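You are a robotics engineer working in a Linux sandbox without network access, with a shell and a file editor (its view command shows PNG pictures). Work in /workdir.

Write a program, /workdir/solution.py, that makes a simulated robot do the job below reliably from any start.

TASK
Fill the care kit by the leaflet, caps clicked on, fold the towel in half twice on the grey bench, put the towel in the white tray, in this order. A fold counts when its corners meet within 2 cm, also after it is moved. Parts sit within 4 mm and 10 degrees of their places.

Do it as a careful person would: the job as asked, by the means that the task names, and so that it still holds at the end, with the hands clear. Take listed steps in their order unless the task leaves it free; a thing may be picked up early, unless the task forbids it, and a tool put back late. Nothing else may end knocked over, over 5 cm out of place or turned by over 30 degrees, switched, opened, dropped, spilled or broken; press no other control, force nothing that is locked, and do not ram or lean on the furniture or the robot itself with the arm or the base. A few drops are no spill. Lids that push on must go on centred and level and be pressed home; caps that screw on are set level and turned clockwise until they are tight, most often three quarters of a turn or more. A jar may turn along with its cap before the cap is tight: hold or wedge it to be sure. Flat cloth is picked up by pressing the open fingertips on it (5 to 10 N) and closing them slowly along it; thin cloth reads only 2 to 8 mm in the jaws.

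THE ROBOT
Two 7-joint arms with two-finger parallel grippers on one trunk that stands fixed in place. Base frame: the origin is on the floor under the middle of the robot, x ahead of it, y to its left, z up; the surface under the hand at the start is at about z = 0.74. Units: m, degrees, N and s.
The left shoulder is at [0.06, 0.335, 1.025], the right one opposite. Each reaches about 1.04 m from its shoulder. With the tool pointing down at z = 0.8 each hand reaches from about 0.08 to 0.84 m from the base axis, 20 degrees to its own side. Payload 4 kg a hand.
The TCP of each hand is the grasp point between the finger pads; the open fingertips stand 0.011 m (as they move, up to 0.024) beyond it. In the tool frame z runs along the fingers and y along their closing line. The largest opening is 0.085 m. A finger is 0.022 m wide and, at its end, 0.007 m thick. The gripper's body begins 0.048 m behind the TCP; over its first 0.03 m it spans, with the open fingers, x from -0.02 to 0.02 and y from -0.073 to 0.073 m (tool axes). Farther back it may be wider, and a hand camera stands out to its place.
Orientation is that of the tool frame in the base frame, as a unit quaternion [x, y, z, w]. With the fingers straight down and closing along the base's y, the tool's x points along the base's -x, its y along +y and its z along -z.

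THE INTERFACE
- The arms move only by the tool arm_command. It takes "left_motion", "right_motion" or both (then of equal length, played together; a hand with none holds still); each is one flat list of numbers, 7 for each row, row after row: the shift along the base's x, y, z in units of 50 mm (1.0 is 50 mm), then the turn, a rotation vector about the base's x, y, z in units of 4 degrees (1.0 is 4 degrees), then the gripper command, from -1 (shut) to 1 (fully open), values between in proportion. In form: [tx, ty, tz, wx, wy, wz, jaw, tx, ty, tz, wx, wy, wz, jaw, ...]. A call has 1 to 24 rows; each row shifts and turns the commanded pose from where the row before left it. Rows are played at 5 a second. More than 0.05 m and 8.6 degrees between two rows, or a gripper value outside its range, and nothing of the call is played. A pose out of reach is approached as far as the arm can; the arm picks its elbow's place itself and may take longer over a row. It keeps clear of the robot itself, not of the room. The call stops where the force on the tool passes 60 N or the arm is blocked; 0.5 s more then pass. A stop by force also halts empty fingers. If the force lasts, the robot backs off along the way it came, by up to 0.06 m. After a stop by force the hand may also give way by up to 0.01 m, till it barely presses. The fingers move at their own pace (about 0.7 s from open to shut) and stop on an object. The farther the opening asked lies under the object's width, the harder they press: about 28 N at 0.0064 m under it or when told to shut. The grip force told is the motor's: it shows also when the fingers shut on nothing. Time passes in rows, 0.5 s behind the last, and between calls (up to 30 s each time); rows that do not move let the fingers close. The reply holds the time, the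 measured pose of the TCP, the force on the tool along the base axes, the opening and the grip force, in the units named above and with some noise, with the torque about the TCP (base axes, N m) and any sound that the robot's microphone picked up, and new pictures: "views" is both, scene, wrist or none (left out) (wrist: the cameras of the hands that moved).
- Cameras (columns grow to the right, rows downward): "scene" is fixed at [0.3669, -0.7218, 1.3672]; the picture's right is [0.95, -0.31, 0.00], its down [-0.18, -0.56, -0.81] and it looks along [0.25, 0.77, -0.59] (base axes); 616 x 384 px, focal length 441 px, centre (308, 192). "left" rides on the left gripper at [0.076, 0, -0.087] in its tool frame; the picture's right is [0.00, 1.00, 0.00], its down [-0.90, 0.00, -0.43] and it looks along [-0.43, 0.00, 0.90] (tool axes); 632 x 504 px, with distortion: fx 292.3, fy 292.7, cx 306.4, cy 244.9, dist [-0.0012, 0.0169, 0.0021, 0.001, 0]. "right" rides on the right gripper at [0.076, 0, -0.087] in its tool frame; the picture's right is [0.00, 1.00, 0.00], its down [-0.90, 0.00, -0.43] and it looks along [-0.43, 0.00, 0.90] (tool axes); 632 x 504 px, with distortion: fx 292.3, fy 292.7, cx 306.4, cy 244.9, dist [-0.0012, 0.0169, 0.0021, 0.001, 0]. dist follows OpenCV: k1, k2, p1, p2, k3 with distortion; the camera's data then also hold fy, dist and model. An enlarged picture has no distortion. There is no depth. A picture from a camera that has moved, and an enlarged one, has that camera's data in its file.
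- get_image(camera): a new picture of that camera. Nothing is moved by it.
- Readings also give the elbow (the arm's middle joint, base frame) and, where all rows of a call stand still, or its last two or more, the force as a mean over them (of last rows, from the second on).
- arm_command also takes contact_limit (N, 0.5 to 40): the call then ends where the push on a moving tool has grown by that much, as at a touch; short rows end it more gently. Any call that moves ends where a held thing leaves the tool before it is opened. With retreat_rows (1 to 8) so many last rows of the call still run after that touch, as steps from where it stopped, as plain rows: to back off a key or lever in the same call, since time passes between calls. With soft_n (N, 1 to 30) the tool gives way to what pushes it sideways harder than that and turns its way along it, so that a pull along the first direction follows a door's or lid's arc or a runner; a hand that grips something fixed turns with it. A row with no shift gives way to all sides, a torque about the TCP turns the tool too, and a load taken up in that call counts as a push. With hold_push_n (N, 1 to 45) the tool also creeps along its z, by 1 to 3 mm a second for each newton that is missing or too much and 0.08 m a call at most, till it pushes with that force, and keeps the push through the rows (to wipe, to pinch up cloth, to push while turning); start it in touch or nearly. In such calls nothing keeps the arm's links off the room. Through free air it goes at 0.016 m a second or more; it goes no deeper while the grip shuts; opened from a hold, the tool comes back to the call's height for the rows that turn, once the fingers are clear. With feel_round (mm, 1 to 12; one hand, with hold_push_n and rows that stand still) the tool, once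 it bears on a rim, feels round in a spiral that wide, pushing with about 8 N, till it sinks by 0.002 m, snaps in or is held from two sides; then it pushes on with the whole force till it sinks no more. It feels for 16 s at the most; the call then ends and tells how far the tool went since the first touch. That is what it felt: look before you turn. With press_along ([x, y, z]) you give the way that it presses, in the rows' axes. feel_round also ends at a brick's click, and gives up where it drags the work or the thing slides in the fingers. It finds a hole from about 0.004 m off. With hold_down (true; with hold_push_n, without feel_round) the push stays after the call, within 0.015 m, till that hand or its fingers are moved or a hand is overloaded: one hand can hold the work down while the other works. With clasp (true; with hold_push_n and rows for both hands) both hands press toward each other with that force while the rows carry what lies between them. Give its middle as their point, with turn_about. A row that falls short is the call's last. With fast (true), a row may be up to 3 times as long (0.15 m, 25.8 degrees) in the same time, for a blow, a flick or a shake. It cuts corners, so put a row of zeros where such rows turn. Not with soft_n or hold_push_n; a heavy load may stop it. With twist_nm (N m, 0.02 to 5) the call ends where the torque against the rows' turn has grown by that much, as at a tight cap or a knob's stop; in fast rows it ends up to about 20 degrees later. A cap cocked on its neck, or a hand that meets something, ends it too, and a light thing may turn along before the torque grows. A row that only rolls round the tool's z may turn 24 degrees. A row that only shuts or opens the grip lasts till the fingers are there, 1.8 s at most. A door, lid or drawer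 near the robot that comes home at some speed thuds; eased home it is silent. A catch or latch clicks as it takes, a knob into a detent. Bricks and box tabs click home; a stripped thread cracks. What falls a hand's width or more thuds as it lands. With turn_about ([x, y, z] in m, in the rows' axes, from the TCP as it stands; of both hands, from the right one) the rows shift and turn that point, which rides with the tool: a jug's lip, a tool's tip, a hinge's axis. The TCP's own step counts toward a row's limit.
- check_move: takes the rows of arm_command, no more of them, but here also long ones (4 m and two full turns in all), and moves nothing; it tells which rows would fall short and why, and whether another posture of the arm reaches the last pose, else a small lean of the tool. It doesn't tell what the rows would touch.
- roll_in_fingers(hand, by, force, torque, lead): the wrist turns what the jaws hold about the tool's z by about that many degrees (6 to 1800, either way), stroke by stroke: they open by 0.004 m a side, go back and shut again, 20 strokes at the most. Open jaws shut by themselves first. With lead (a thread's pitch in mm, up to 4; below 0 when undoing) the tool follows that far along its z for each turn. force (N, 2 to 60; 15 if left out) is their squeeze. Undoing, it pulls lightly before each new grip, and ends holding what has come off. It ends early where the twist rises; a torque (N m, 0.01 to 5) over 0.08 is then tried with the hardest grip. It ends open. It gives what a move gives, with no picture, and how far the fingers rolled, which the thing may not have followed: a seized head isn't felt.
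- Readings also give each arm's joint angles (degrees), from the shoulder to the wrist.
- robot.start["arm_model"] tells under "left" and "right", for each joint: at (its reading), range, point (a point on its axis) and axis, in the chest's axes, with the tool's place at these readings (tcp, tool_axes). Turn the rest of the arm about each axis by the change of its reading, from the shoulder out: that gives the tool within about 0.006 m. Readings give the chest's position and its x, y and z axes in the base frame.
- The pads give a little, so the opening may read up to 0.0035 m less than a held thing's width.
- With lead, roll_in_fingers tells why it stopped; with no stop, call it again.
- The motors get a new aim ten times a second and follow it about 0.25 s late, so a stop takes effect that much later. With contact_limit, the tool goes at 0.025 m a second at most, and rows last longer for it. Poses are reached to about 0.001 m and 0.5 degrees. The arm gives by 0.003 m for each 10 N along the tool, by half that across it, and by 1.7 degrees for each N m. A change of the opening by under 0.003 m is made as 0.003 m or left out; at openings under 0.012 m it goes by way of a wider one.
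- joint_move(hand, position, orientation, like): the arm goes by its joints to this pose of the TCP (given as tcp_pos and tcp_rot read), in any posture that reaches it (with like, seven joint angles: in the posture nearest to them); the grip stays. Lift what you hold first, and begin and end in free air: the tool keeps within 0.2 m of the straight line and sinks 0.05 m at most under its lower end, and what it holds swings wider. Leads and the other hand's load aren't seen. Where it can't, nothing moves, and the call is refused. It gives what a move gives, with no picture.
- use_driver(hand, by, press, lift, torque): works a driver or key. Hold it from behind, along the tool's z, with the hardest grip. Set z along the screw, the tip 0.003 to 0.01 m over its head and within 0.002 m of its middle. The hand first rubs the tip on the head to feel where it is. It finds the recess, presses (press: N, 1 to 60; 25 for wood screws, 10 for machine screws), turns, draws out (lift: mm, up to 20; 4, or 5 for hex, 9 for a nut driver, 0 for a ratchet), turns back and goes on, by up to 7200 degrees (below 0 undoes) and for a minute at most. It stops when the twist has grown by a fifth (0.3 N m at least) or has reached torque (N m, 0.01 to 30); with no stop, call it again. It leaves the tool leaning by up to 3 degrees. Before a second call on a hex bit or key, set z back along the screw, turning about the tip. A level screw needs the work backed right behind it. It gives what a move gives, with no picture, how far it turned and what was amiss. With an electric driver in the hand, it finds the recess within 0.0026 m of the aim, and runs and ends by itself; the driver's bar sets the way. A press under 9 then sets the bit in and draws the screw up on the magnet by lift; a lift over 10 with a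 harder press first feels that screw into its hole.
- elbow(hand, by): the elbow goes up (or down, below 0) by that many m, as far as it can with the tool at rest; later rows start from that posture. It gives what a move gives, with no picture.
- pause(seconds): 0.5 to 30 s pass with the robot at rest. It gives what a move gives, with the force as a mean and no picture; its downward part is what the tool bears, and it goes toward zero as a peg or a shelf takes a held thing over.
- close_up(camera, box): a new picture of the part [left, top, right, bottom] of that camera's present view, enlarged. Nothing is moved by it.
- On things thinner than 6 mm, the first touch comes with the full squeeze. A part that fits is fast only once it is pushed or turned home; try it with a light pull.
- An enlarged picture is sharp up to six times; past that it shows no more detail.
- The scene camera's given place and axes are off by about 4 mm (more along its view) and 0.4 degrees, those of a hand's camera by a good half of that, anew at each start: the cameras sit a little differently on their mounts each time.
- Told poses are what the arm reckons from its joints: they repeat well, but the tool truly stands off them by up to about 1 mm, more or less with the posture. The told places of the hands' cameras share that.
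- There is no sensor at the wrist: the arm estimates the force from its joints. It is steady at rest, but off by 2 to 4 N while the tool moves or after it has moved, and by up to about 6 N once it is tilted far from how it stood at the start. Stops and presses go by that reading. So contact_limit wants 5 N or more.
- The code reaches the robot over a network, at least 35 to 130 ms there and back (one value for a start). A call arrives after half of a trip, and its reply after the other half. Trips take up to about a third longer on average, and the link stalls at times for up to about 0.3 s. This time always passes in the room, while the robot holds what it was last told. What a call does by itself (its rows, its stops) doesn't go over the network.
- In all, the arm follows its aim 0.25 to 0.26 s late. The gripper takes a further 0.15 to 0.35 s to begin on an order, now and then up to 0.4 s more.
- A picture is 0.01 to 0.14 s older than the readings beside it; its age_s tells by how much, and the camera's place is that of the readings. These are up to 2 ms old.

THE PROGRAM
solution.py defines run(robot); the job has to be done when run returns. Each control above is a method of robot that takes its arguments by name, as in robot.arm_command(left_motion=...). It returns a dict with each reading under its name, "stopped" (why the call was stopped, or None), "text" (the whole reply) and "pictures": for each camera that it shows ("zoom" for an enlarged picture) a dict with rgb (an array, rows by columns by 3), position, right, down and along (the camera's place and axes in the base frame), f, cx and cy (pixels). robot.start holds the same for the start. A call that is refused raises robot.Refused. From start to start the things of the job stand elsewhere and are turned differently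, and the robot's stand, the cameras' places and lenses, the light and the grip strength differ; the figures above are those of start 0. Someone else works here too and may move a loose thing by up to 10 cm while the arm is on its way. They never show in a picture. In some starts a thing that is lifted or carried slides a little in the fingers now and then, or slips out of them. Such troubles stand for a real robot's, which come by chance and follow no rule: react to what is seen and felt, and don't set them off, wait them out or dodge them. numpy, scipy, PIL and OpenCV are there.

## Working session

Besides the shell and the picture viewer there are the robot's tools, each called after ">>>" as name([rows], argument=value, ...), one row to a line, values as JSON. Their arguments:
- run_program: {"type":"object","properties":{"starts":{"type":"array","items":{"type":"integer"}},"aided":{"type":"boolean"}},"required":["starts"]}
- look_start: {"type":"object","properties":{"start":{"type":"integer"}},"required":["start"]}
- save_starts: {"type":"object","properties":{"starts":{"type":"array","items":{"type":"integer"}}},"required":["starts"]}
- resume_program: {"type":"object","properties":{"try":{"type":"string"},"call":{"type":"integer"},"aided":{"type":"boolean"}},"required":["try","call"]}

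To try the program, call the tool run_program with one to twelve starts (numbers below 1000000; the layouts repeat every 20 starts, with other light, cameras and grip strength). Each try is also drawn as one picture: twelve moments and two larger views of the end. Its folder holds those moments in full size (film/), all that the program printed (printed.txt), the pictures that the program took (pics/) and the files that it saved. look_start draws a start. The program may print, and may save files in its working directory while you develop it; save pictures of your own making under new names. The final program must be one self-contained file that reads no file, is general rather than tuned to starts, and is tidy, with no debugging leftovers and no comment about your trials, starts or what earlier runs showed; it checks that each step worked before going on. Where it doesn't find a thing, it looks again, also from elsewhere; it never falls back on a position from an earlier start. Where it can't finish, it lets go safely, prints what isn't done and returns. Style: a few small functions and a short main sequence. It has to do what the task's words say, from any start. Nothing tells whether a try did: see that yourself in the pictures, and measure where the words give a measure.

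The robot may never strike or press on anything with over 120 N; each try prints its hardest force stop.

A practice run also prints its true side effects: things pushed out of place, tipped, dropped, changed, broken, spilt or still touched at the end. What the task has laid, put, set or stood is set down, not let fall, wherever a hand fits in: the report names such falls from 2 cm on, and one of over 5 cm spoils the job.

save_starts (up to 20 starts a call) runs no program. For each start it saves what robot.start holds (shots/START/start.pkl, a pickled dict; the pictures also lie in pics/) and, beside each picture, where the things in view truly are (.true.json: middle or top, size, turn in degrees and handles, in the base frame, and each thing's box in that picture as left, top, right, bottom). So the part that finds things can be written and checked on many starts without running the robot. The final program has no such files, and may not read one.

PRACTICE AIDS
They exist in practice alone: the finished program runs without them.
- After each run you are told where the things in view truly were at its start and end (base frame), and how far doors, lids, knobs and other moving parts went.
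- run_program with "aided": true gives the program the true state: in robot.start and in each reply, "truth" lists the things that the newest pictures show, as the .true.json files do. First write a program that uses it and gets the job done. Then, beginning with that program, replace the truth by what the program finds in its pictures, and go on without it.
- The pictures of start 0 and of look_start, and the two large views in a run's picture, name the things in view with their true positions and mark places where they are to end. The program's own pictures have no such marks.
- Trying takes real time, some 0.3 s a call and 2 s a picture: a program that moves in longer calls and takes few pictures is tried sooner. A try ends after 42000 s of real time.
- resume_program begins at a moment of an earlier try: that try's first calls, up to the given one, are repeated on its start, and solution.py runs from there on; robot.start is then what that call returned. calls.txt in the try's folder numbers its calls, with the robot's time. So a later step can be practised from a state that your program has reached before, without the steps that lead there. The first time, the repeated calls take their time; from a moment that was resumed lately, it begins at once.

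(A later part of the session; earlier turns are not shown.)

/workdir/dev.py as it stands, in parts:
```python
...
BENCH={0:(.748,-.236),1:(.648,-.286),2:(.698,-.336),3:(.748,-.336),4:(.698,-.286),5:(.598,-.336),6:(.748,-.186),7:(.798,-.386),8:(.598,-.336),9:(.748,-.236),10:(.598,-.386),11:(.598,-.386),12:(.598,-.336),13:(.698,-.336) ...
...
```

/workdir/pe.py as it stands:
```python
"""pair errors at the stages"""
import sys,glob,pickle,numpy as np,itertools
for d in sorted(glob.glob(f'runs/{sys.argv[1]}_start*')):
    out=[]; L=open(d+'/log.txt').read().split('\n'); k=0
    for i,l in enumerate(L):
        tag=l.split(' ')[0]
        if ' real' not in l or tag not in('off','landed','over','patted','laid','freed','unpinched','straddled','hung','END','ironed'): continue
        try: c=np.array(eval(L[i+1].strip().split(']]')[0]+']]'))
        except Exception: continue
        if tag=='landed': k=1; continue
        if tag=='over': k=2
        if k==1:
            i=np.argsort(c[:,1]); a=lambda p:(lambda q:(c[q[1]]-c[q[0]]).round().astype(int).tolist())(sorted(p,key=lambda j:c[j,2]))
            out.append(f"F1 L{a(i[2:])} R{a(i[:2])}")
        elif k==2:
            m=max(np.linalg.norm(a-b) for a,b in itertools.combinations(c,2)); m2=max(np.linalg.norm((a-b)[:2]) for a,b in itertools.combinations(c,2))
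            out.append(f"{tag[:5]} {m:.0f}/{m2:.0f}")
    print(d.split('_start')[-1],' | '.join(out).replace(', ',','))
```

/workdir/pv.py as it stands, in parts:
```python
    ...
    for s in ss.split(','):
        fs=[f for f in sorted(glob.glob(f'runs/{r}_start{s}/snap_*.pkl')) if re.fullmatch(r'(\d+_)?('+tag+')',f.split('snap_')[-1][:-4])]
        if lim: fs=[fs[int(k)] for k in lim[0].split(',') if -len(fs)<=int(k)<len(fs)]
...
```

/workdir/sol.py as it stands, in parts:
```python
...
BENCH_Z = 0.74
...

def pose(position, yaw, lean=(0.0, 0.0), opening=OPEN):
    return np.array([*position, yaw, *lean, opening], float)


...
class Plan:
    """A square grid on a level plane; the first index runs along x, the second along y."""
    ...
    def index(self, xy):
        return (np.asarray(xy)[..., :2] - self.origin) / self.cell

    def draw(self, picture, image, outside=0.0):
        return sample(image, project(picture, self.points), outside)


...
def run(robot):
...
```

View /workdir/viz/a.png

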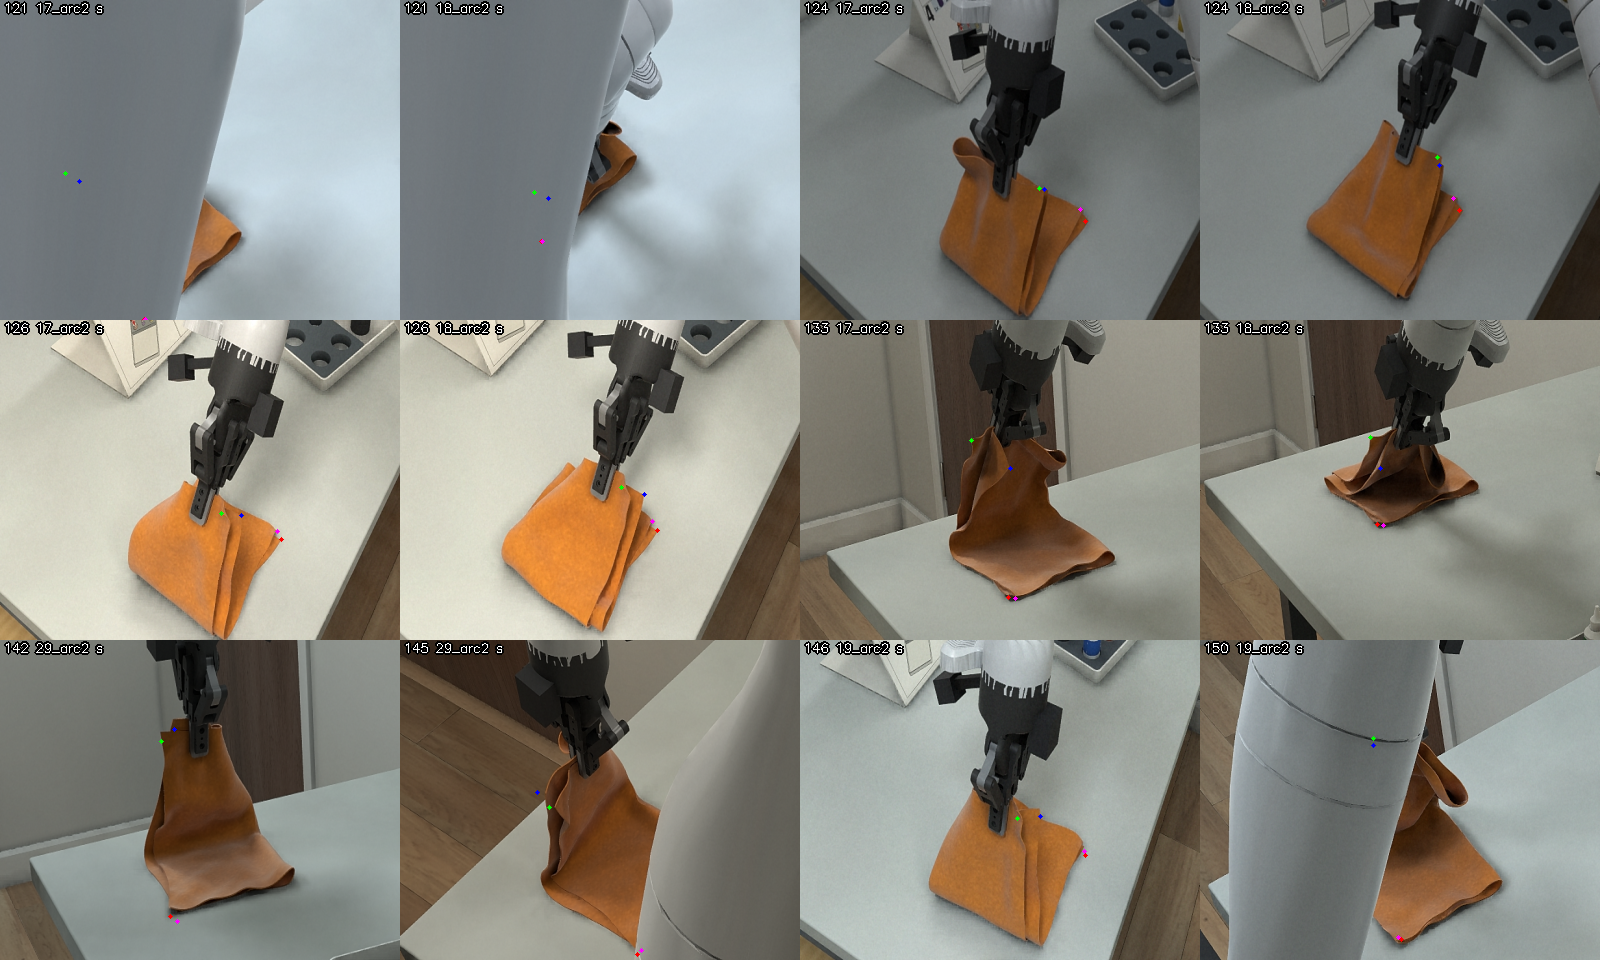

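```bash
cd /workdir; python3 z2.py 4 400 '050_140:straddled|freed|END:scene' '050_140:freed:right:w' '050_144:straddled|freed|END:scene' '050_144:freed:right:w' '050_145:straddled|freed|END:scene' '050_145:freed:right:w' '050_142:straddled|freed|END:scene' '050_142:freed:right:w'; for s in 140 144 145 142; do echo == $s; grep -A1 -E "^(FOLD2|patted|straddled|hung|laid|freed|END)" runs/050_start$s/log.txt | grep -v "^--" | awk 'NR%2==1{printf "%s ", $1} NR%2==0{print}' | cut -c1-110; done
```

```text
16
== 140
FOLD2       [[437, 162, 3], [447, 156, 14], [442, 148, 1], [441, 160, 3]] 0.26 0.77
patted       [[437, 163, 3], [447, 157, 12], [443, 149, 2], [442, 161, 3]] 0.27 0.77
straddled       [[447, 154, 8], [453, 161, 25], [448, 157, 25], [448, 155, 10]] 0.22 0.784
hung       [[514, 227, 304], [517, 229, 325], [511, 225, 321], [515, 227, 307]] 0.15 1.089
laid       [[538, -90, 7], [542, -97, 35], [540, -91, 33], [538, -89, 16]] 0.18 0.79
freed       [[539, -89, 5], [542, -90, 25], [534, -80, 19], [537, -91, 8]] 0.21 0.784
patted       [[536, -90, 5], [541, -85, 14], [527, -81, 9], [539, -88, 5]] 0.22 0.778
patted       [[536, -90, 5], [540, -84, 12], [527, -80, 7], [539, -87, 5]] 0.22 0.778
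END       [[536, -90, 5], [540, -84, 12], [527, -80, 7], [539, -87, 5]] 0.22 0.778
== 144
FOLD2       [[421, 110, 2], [421, 110, 7], [426, 104, 4], [428, 108, 3]] 0.26 0.764
patted       [[421, 110, 2], [420, 110, 7], [425, 104, 4], [428, 108, 3]] 0.26 0.763
straddled       [[434, 112, 20], [443, 122, 41], [433, 102, 22], [438, 111, 21]] 0.21 0.781
hung       [[504, 177, 317], [510, 184, 341], [503, 167, 317], [509, 179, 320]] 0.14 1.084
laid       [[364, -425, 26], [378, -417, 47], [361, -434, 29], [371, -425, 28]] 0.16 0.817
freed       [[364, -428, 11], [360, -427, 16], [360, -434, 11], [365, -426, 12]] 0.2 0.793
patted       [[362, -426, 5], [350, -416, 5], [356, -429, 5], [362, -421, 6]] 0.22 0.79
patted       [[362, -426, 5], [348, -416, 5], [354, -430, 5], [362, -421, 6]] 0.22 0.79
END       [[362, -426, 5], [348, -416, 5], [354, -430, 5], [362, -421, 6]] 0.22 0.79
== 145
FOLD2       [[327, 48, 1], [332, 44, 11], [331, 49, 11], [334, 48, 1]] 0.26 0.779
patted       [[326, 48, 1], [332, 44, 8], [330, 48, 9], [333, 48, 1]] 0.26 0.779
straddled       [[334, 57, 1], [328, 52, 19], [330, 49, 25], [333, 58, 1]] 0.2 0.78
hung       [[405, 129, 301], [402, 122, 320], [403, 119, 325], [413, 128, 292]] 0.16 1.079
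laid       [[556, -352, 9], [557, -344, 33], [556, -344, 37], [539, -347, 5]] 0.17 0.796
freed       [[548, -349, 5], [558, -344, 22], [562, -347, 25], [538, -350, 5]] 0.18 0.792
patted       [[546, -347, 5], [559, -341, 5], [560, -340, 6], [529, -349, 5]] 0.2 0.785
patted       [[547, -347, 5], [560, -341, 5], [560, -336, 5], [529, -351, 5]] 0.21 0.785
END       [[547, -347, 5], [560, -341, 5], [560, -336, 5], [529, -351, 5]] 0.21 0.785
== 142
FOLD2       [[394, 65, 8], [417, 52, 14], [425, 50, 11], [403, 67, 1]] 0.26 0.772
patted       [[394, 64, 7], [416, 50, 9], [425, 50, 9], [402, 66, 1]] 0.26 0.772
straddled       [[415, 70, 29], [418, 72, 20], [423, 73, 20], [406, 67, 3]] 0.21 0.783
hung       [[509, 99, 329], [514, 101, 321], [520, 102, 321], [502, 98, 299]] 0.13 1.08
laid       [[509, -200, 37], [512, -204, 28], [515, -209, 28], [504, -194, 7]] 0.2 0.788
freed       [[491, -211, 25], [496, -208, 18], [498, -214, 17], [496, -202, 5]] 0.23 0.776
patted       [[487, -215, 16], [487, -213, 10], [490, -217, 12], [487, -209, 5]] 0.24 0.777
patted       [[485, -217, 13], [488, -212, 15], [490, -216, 15], [487, -209, 5]] 0.24 0.777
END       [[485, -217, 13], [488, -212, 15], [490, -216, 15], [487, -209, 5]] 0.24 0.777
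```

View /workdir/viz/a.png

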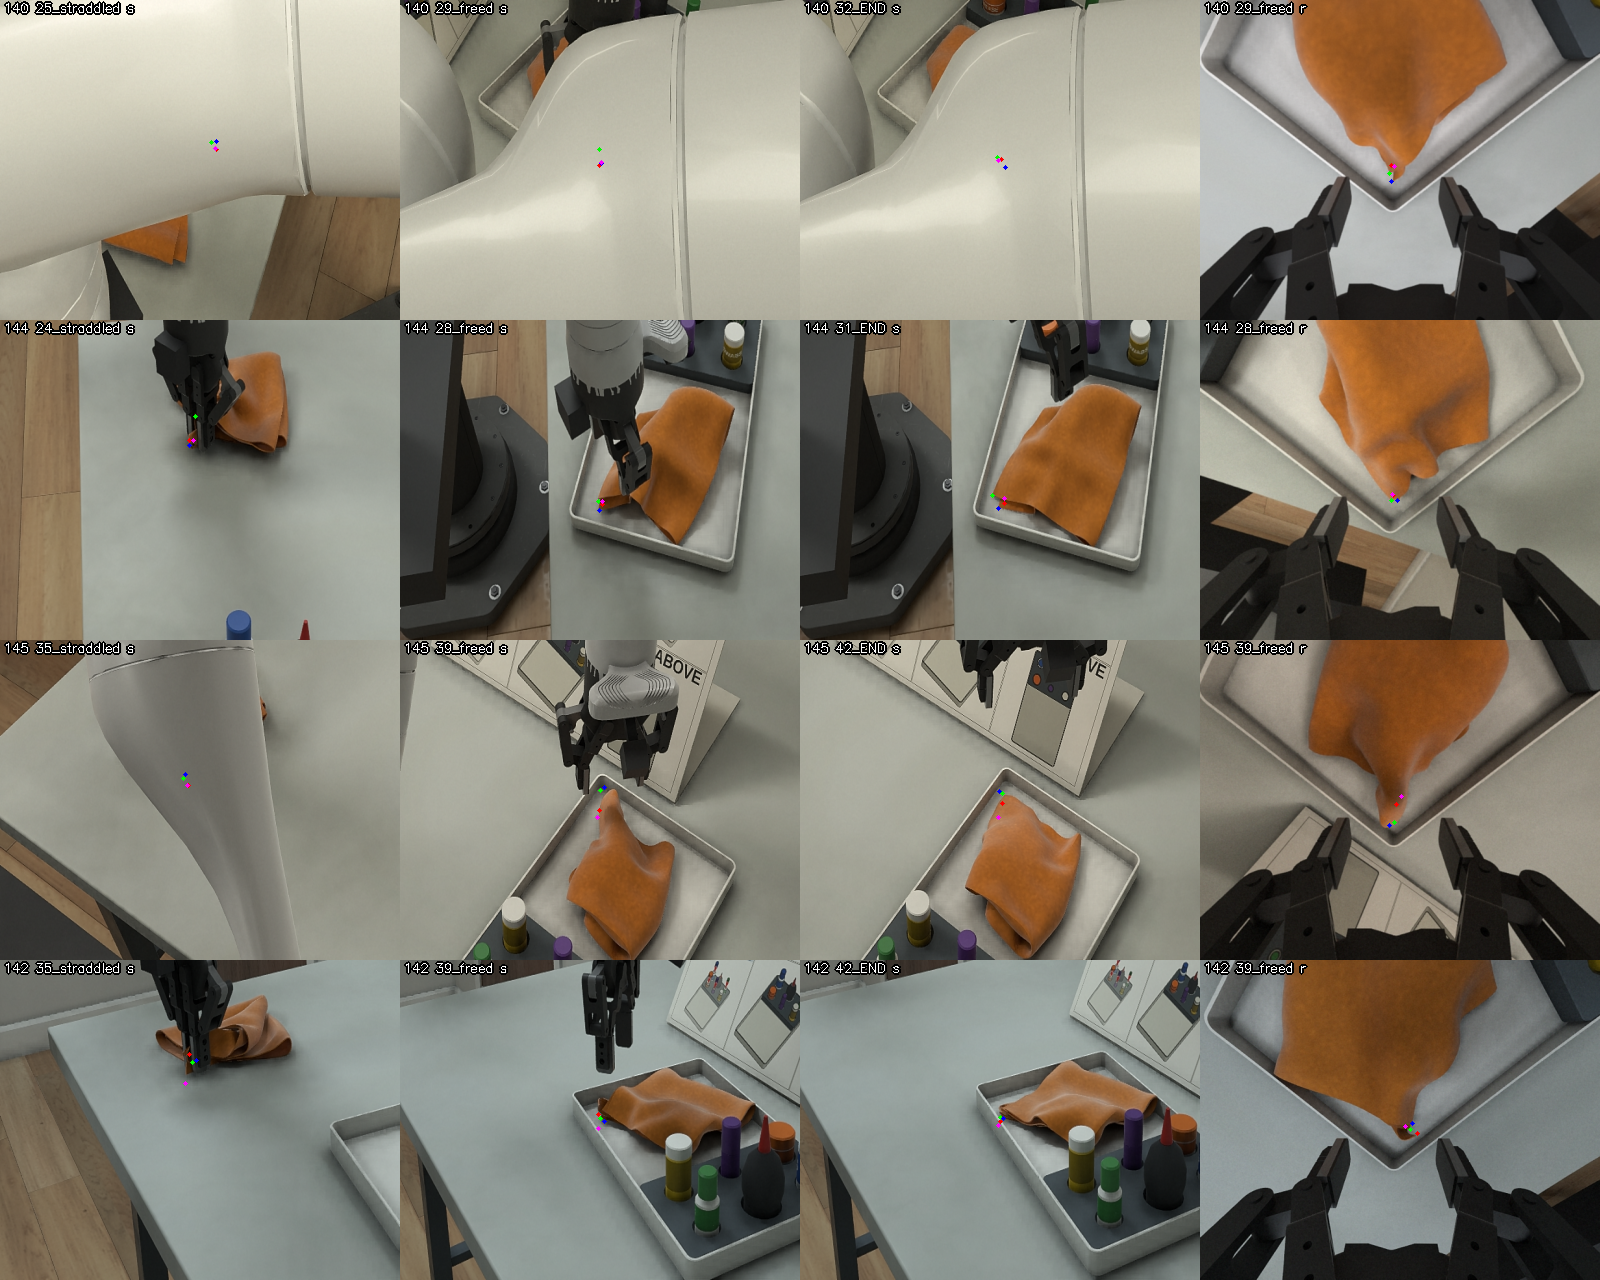

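```bash
cd /workdir; python3 pe.py 045 2>&1 | cut -c1-260; python3 pe.py 047 2>&1| cut -c1-260; python3 pe.py 048 2>&1| cut -c1-260; python3 -c "
import dev
print(sorted((round(bx-0.396,3),round(by+0.6425,3),k) for k,(bx,by) in (dev.BENCH.items() if isinstance(dev.BENCH,dict) else enumerate(dev.BENCH))))"; cat trays.json | head -c 1500
```

```text
40 F1 L[-12,-5,3] R[0,-3,1] | over 37/22 | off 19/15 | laid 14/13 | off 23/18 | END 23/18
41 F1 L[-11,-19,3] R[1,-1,1] | over 40/25 | off 24/16 | laid 19/16 | off 24/18 | END 24/18
42 F1 L[-10,-7,13] R[-2,9,0] | over 39/26 | off 29/21 | laid 94/90 | off 102/102 | END 102/102
43 F1 L[-5,-3,13] R[1,1,2] | over 43/29 | off 24/17 | laid 9/8 | off 23/18 | END 23/18
45 
48 
50 
53 F1 L[-25,1,7] R[6,0,0] | over 43/34 | off 34/32 | END 95/51
57 F1 L[-1,3,7] R[-9,7,0] | over 40/28 | off 27/22 | laid 24/24 | off 28/27 | END 28/27
58 
67 F1 L[-10,-7,3] R[-3,1,9] | over 49/30 | off 27/23 | END 20/18
72 
60 F1 L[22,-2,9] R[39,5,2] | over 46/38 | off 38/38 | laid 228/226 | off 236/230 | END 236/230
61 
62 
63 F1 L[-13,3,16] R[-17,6,7] | over 42/34 | off 28/21 | laid 131/129 | off 145/145 | END 145/145
65 
66 
68 F1 L[4,6,3] R[0,5,3] | over 22/16 | off 15/14 | laid 230/214 | off 231/223 | END 231/223
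70 
71 
73 
79 
87 
100 
101 
103 F1 L[11,2,6] R[10,1,2] | over 42/20 | off 26/25
105 
106 
107 
108 F1 L[-4,11,2] R[2,0,2] | over 35/18 | off 10/9 | laid 40/36 | off 28/28 | END 28/28
110 F1 L[5,-4,4] R[-3,1,3] | over 29/10 | off 23/7 | laid 54/54 | off 71/70 | END 71/70
111 
112 
115 F1 L[0,-13,9] R[16,0,2] | over 44/21 | off 23/12
119 
[(0.202, 0.256, 10), (0.202, 0.256, 11), (0.202, 0.306, 5), (0.202, 0.306, 8), (0.202, 0.306, 12), (0.252, 0.306, 15), (0.252, 0.356, 1), (0.252, 0.356, 19), (0.252, 0.456, 18), (0.302, 0.306, 2), (0.302, 0.306, 13), (0.302, 0.356, 4), (0.302, 0.356, 14), (0.352, 0.306, 3), (0.352, 0.306, 16), (0.352, 0.406, 0), (0.352, 0.406, 9), (0.352, 0.406, 17), (0.352, 0.456, 6), (0.402, 0.256, 7)]
{"0": [0.571, -0.221, 165.0], "1": [0.536, -0.372, 1.0], "2": [0.555, -0.325, 172.0], "3": [0.532, -0.418, -14.0], "4": [0.471, -0.333, -21.0], "5": [0.418, -0.404, 83.0], "6": [0.565, -0.218, -14.0], "7": [0.628, -0.425, 75.0], "8": [0.346, -0.428, -10.0], "9": [0.533, -0.183, -176.0], "10": [0.36, -0.478, 17.0], "11": [0.417, -0.382, 165.0], "12": [0.419, -0.351, -99.0], "13": [0.503, -0.4, -90.0], "14": [0.515, -0.288, 178.0], "15": [0.511, -0.341, -175.0], "16": [0.538, -0.286, -148.0], "17": [0.55, -0.323, 31.0], "18": [0.531, -0.253, -8.0], "19": [0.488, -0.366, -21.0]}
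```

```bash
cd /workdir; sed -n '/def pick_folded\|def hand_over\|def stow\|def lay_in/,$p' old_src11/d_fold.py | head -120; grep -n "def " old_src11/d_fold.py | tail -22
```

```text
    def pick_folded(self, near):
        """Turn the folded towel's corners out over the left edge, and take them with the left hand."""
        corners = self.find(Corner("right", near, 0.0), 0.03)
        self.note("FOLD2")
        self.take_layers(Corner("left", corners.place, corners.angle + 90), 4, 0.037, AHEAD)
        self.note("left off")

    def hand_over(self):
        """Lift the folded towel, and pass it to the right hand, which takes it just below the left one."""
        arms = self.arms
        start, top = fingertip(arms.pose["left"])[:2], np.array([max(0.4, self.front + 0.12), self.left - 0.22])
        self.carry(*[{"left": face_pose("left", start + share * (top - start), up, 0.0, 0.0, tilt, roll)}
                     for share, up, tilt, roll in ((0.0, 0.02, FLAT, 0), (0.1, 0.08, 60, 20), (0.35, 0.19, 45, 70), (1.0, 0.29, 45, 90))], speed=0.03)
        grip = face_pose("right", top, 0.29, 0.0, 0.0, 45, 90)
        grip = changed(grip, rotation(grip).apply([0.017, 0.0, STACK_GRIP[1] - AHEAD]))
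        arms.go("right", changed(grip, rotation(grip).apply(-0.07 * UP), opening=0.07), step=0.05)
        self.note("offered")
        arms.go("right", changed(grip, opening=0.07), step=0.02, rest=1)
        arms.go("right", grip, rest=1)
        self.note("both")
        if arms.width("right") < THICKNESS[4][0]:
            self.let_go(["right"], 0.07)
            raise Spoilt("the right hand did not get all layers")
        self.let_go(["left"], 0.03)
        arms.go("left", changed(arms.pose["left"], 0.08 * np.r_[Y, 0.0]))
        self.note("passed")

    def lay_in(self, tray):
        """Lay the towel that hangs in the right hand into the tray's empty part, the hand clear of the foam's side."""
        arms, centre = self.arms, from_frame(tray, POCKET)
        easy = easy_yaw("right", centre)
        ways = [laying_way(centre, easy - 157 + wrap(tray[2] + side - easy + 157)) for side in (0, 90, -90)]

        def strain(way):
            poses = [goal["right"] for goal in way]
            return max(abs(stretch("right", p) - 0.48) for p in poses) + max(abs(p[3] - easy) for p in poses) / 1500

        print("ways", [round(strain(way), 2) for way in ways])
        way = next((way for way in sorted(ways, key=strain) if arms.reaches(*way) or print("   way", arms.checked[:300])), None)
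        if way is None:
            raise Spoilt("the tray is out of reach")
        self.carry(way[0], speed=0.03, rest=2)
        self.note("overtray")
        self.carry(*way[1:], speed=0.018, rest=1)
        self.note("laid")
        self.withdraw({"right": -1.0}, 0.045, 0.01)
213:    def push(self, stops, force):
223:    def take_left(self, x, layers):
228:        def under(out, up, tilt=FLAT):
243:    def take_layers(self, corner, layers, overhang, ahead):
255:    def take_right(self, corner):
263:        def round_tip(back, *shifts):
292:    def raised(self, hold, centre, angle):
298:    def approach(self, hold, centre, angle):
303:    def choose_grip(self, options, skip):
318:    def comb(self, hold):
332:    def lay_out(self, grip, hold):
354:    def spread(self):
377:    def bring_out(self):
400:    def take_edge(self, right):
420:    def first_fold(self, hold):
428:        def arc(turn):
448:    def second_fold(self, ahead=0.032):
460:        def arc(turn):
477:    def pick_folded(self, near):
484:    def hand_over(self):
504:    def lay_in(self, tray):
510:        def strain(way):
```

```bash
cd /workdir; python3 - <<'E'
import json,glob
f=sorted(glob.glob('shots/0/**/*.true.json',recursive=True))[0]
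d=json.load(open(f))
for t in (d if isinstance(d,list) else d.get('things',d)):
    if 'towel' in json.dumps(t) : print(json.dumps(t)[:1500]); print()
E
tail -30 runs/050_start144/printed.txt | cut -c1-200; cat runs/050_start144/calls.txt | awk '{print}' | sed -n '1p;$p'
```

```text
{"name": "towel", "centre": [0.605, 0.154, 0.766], "corners": [[0.508, 0.09, 0.741], [0.703, 0.076, 0.751], [0.689, 0.229, 0.753], [0.571, 0.236, 0.742]], "top_z": 0.833, "own_corners": [[0.695, 0.095, 0.742], [0.683, 0.203, 0.741], [0.529, 0.182, 0.741], [0.552, 0.093, 0.741]], "lies_open": 0.29, "box": [239, 148, 370, 324]}

1 3.6 s arm_command
246 533.5 s close_up
```

```bash
cd /workdir; cat > pv2.py <<'E'
"""pv2.py ncols width half 'RUN_s1,s2:tagregex:cam:cornerindex|m[:nth]' : plan views round one own corner"""
import sys,glob,pickle,re,numpy as np,cv2
from sol import *
cols,W,half=int(sys.argv[1]),int(sys.argv[2]),float(sys.argv[3]); tiles=[]
for a in sys.argv[4:]:
    run,tag,cam,which,*lim=a.split(':'); r,ss=run.split('_')
    for s in ss.split(','):
        fs=[f for f in sorted(glob.glob(f'runs/{r}_start{s}/snap_*.pkl')) if re.fullmatch(r'(\d+_)?('+tag+')',f.split('snap_')[-1][:-4])]
        if lim: fs=[fs[int(k)] for k in lim[0].split(',') if -len(fs)<=int(k)<len(fs)]
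        for f in fs:
            d=pickle.load(open(f,'rb')); c=d['corners']; p=d['zoom'].get(cam) or d['wide'].get(cam)
            if p is None: continue
            ctr=c.mean(0) if which=='m' else c[int(which)]
            plan=Plan(ctr,half,2*half/W,BENCH_Z+0.003); im=plan.draw(p,p['rgb'])[::-1,::-1,::-1][:W,:W].copy()
            for j,k in enumerate(c):
                pp=p['position']; g=pp+(k-pp)*(plan.z-pp[2])/(k[2]-pp[2]); i,jj=plan.size-1-plan.index(g)
                if abs(i)<5000 and abs(jj)<5000: cv2.circle(im,(int(jj),int(i)),2,[(0,0,255),(0,255,0),(255,0,0),(255,0,255)][j],-1)
            t=f"{s} {f.split('snap_')[-1][:-4]} z{((c[:,2]-.74)*1000).round().astype(int).tolist()}"; cv2.putText(im,t,(3,12),0,0.42,(0,0,0),3); cv2.putText(im,t,(3,12),0,0.42,(255,255,255),1); tiles.append(im)
while len(tiles)%cols: tiles.append(tiles[0]*0)
cv2.imwrite('viz/a.png',np.vstack([np.hstack(tiles[i:i+cols]) for i in range(0,len(tiles),cols)])); print(len(tiles))
E
python3 pv2.py 4 400 0.2 '050_140,141,144,146:look:left:m:0' '050_140,141,144,146,147,150,151,152:look:left:m:1'
```

```text
12
```

View /workdir/viz/a.png

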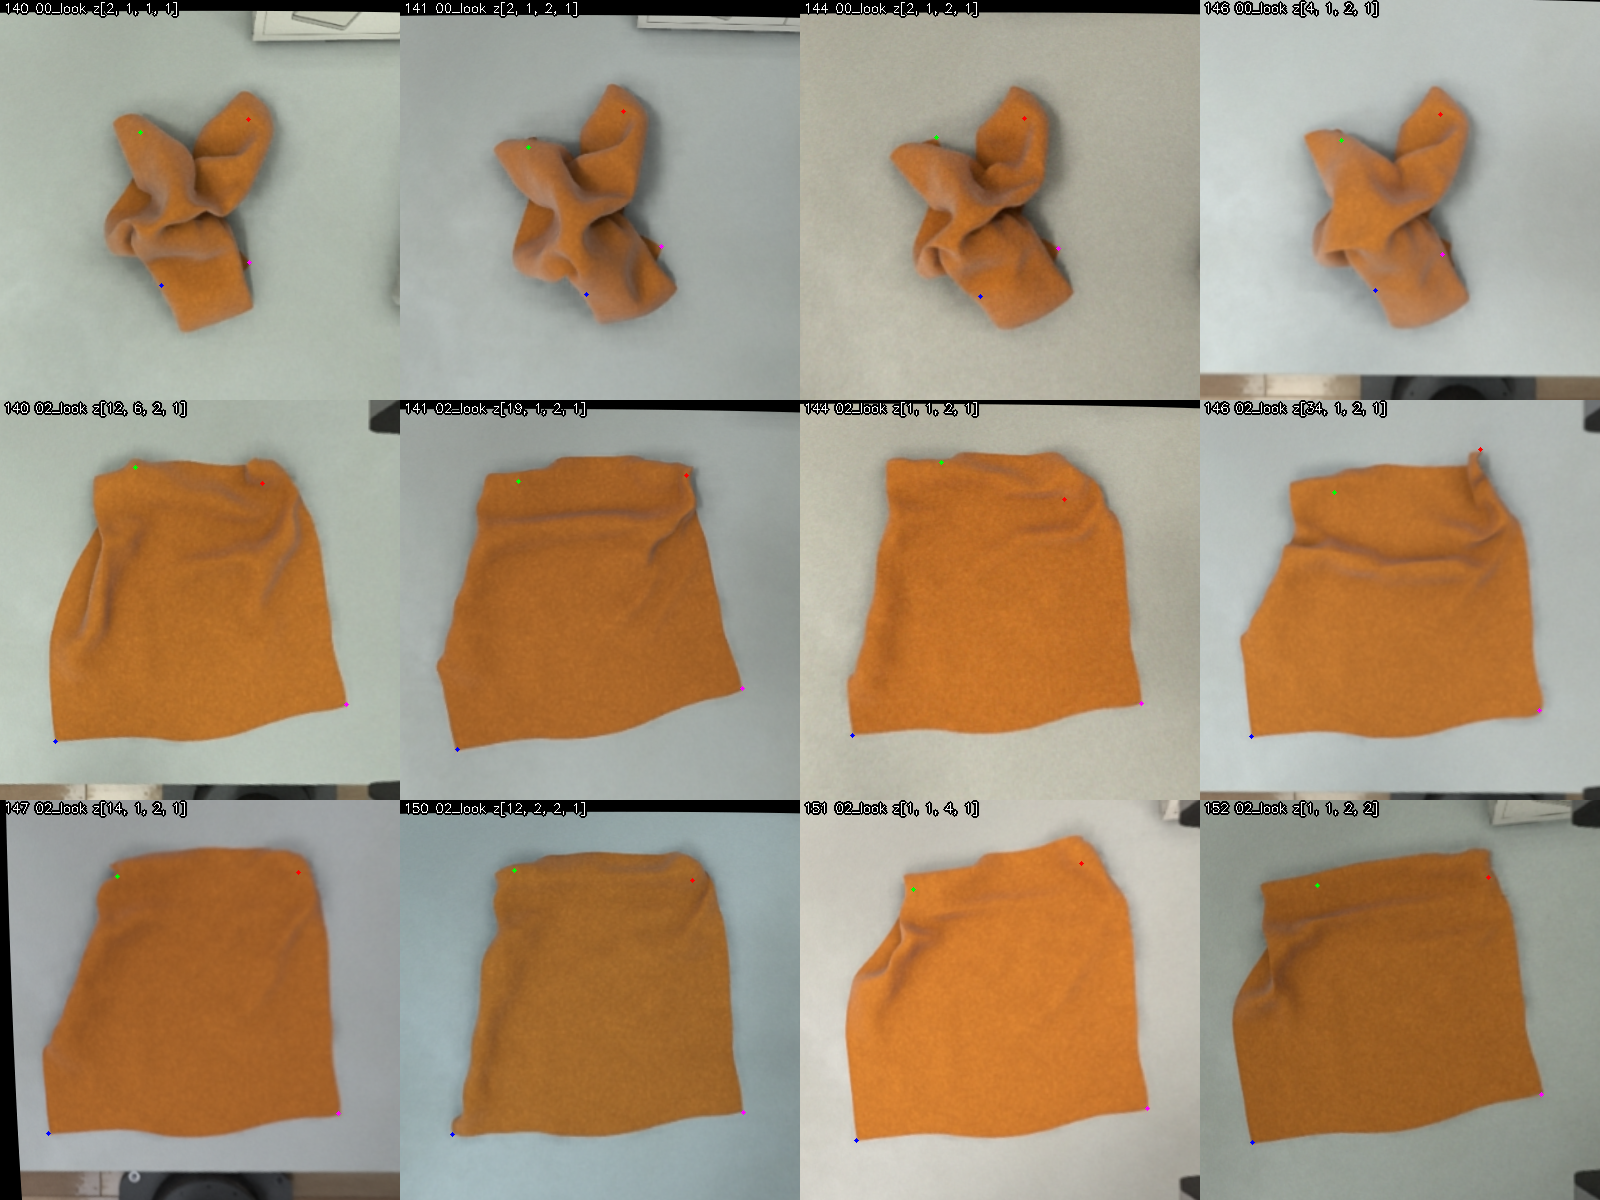

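```bash
cd /workdir; python3 pv2.py 4 400 0.09 '050_140,141,144,146,147,150,151,152:arc:left:1:0' '050_140,141,144,146:arc:right:0:0'; for s in 140 141 144 146 147 150 151; do echo == $s; grep -A1 -E "^(drawn|landed|FOLD1)" runs/050_start$s/log.txt | grep -v "^--" | awk 'NR%2==1{printf "%s ", $1} NR%2==0{print}' | cut -c1-110; done
```

```text
12
== 140
drawn       [[621, 122, 67], [634, 258, 61], [387, 321, 1], [429, 30, 1]] 0.7 0.828
drawn       [[420, 82, 6], [403, 366, 2], [645, 367, 84], [635, 115, 86]] 0.79 0.826
landed       [[406, 79, 6], [440, 367, 3], [446, 355, 29], [411, 85, 25]] 0.5 0.769
FOLD1       [[406, 79, 4], [440, 368, 1], [439, 364, 7], [409, 77, 4]] 0.51 0.758
== 141
drawn       [[570, 64, 65], [594, 222, 45], [333, 280, 2], [399, -6, 1]] 0.68 0.821
drawn       [[376, 29, 9], [356, 316, 1], [598, 318, 86], [584, 66, 84]] 0.78 0.826
landed       [[366, 28, 8], [391, 315, 1], [400, 305, 32], [365, 34, 20]] 0.5 0.772
FOLD1       [[365, 26, 4], [391, 316, 1], [389, 313, 14], [366, 27, 6]] 0.5 0.758
== 144
drawn       [[596, 63, 40], [623, 227, 46], [365, 276, 2], [406, -11, 1]] 0.72 0.818
drawn       [[406, 28, 5], [387, 319, 2], [612, 315, 86], [618, 65, 87]] 0.77 0.827
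landed       [[391, 24, 5], [423, 316, 2], [432, 303, 28], [397, 28, 22]] 0.51 0.768
FOLD1       [[391, 24, 5], [423, 316, 1], [424, 311, 3], [397, 22, 4]] 0.51 0.756
== 146
drawn       [[634, 173, 72], [635, 323, 40], [389, 377, 2], [431, 94, 1]] 0.73 0.822
drawn       [[427, 122, 12], [400, 408, 1], [638, 412, 83], [629, 159, 82]] 0.79 0.823
landed       [[402, 120, 9], [435, 404, 1], [439, 397, 22], [409, 120, 19]] 0.48 0.77
FOLD1       [[401, 118, 3], [434, 405, 1], [433, 398, 10], [405, 114, 1]] 0.5 0.76
== 147
drawn       [[671, -36, 66], [681, 144, 41], [435, 197, 2], [461, -90, 1]] 0.75 0.818
drawn       [[487, -71, 21], [456, 207, 1], [691, 216, 88], [687, -33, 87]] 0.77 0.828
landed       [[458, -76, 13], [493, 208, 1], [501, 199, 31], [460, -73, 22]] 0.51 0.771
FOLD1       [[456, -78, 5], [494, 210, 1], [492, 210, 6], [458, -80, 6]] 0.51 0.756
== 150
drawn       [[522, -45, 62], [522, 138, 47], [287, 192, 2], [318, -97, 1]] 0.7 0.821
drawn       [[311, -60, 18], [300, 228, 4], [540, 218, 89], [543, -38, 88]] 0.81 0.829
landed       [[307, -60, 21], [333, 227, 4], [343, 219, 32], [302, -52, 34]] 0.5 0.774
FOLD1       [[296, -63, 7], [333, 228, 3], [333, 229, 6], [294, -61, 10]] 0.52 0.757
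== 151
drawn       [[522, -32, 59], [522, 132, 42], [280, 178, 4], [326, -110, 1]] 0.75 0.816
drawn       [[320, -77, 12], [304, 213, 8], [537, 217, 87], [535, -39, 88]] 0.79 0.828
landed       [[302, -81, 13], [346, 207, 8], [346, 200, 27], [302, -77, 29]] 0.51 0.77
FOLD1       [[299, -83, 5], [345, 208, 4], [338, 207, 6], [297, -83, 7]] 0.52 0.758
```

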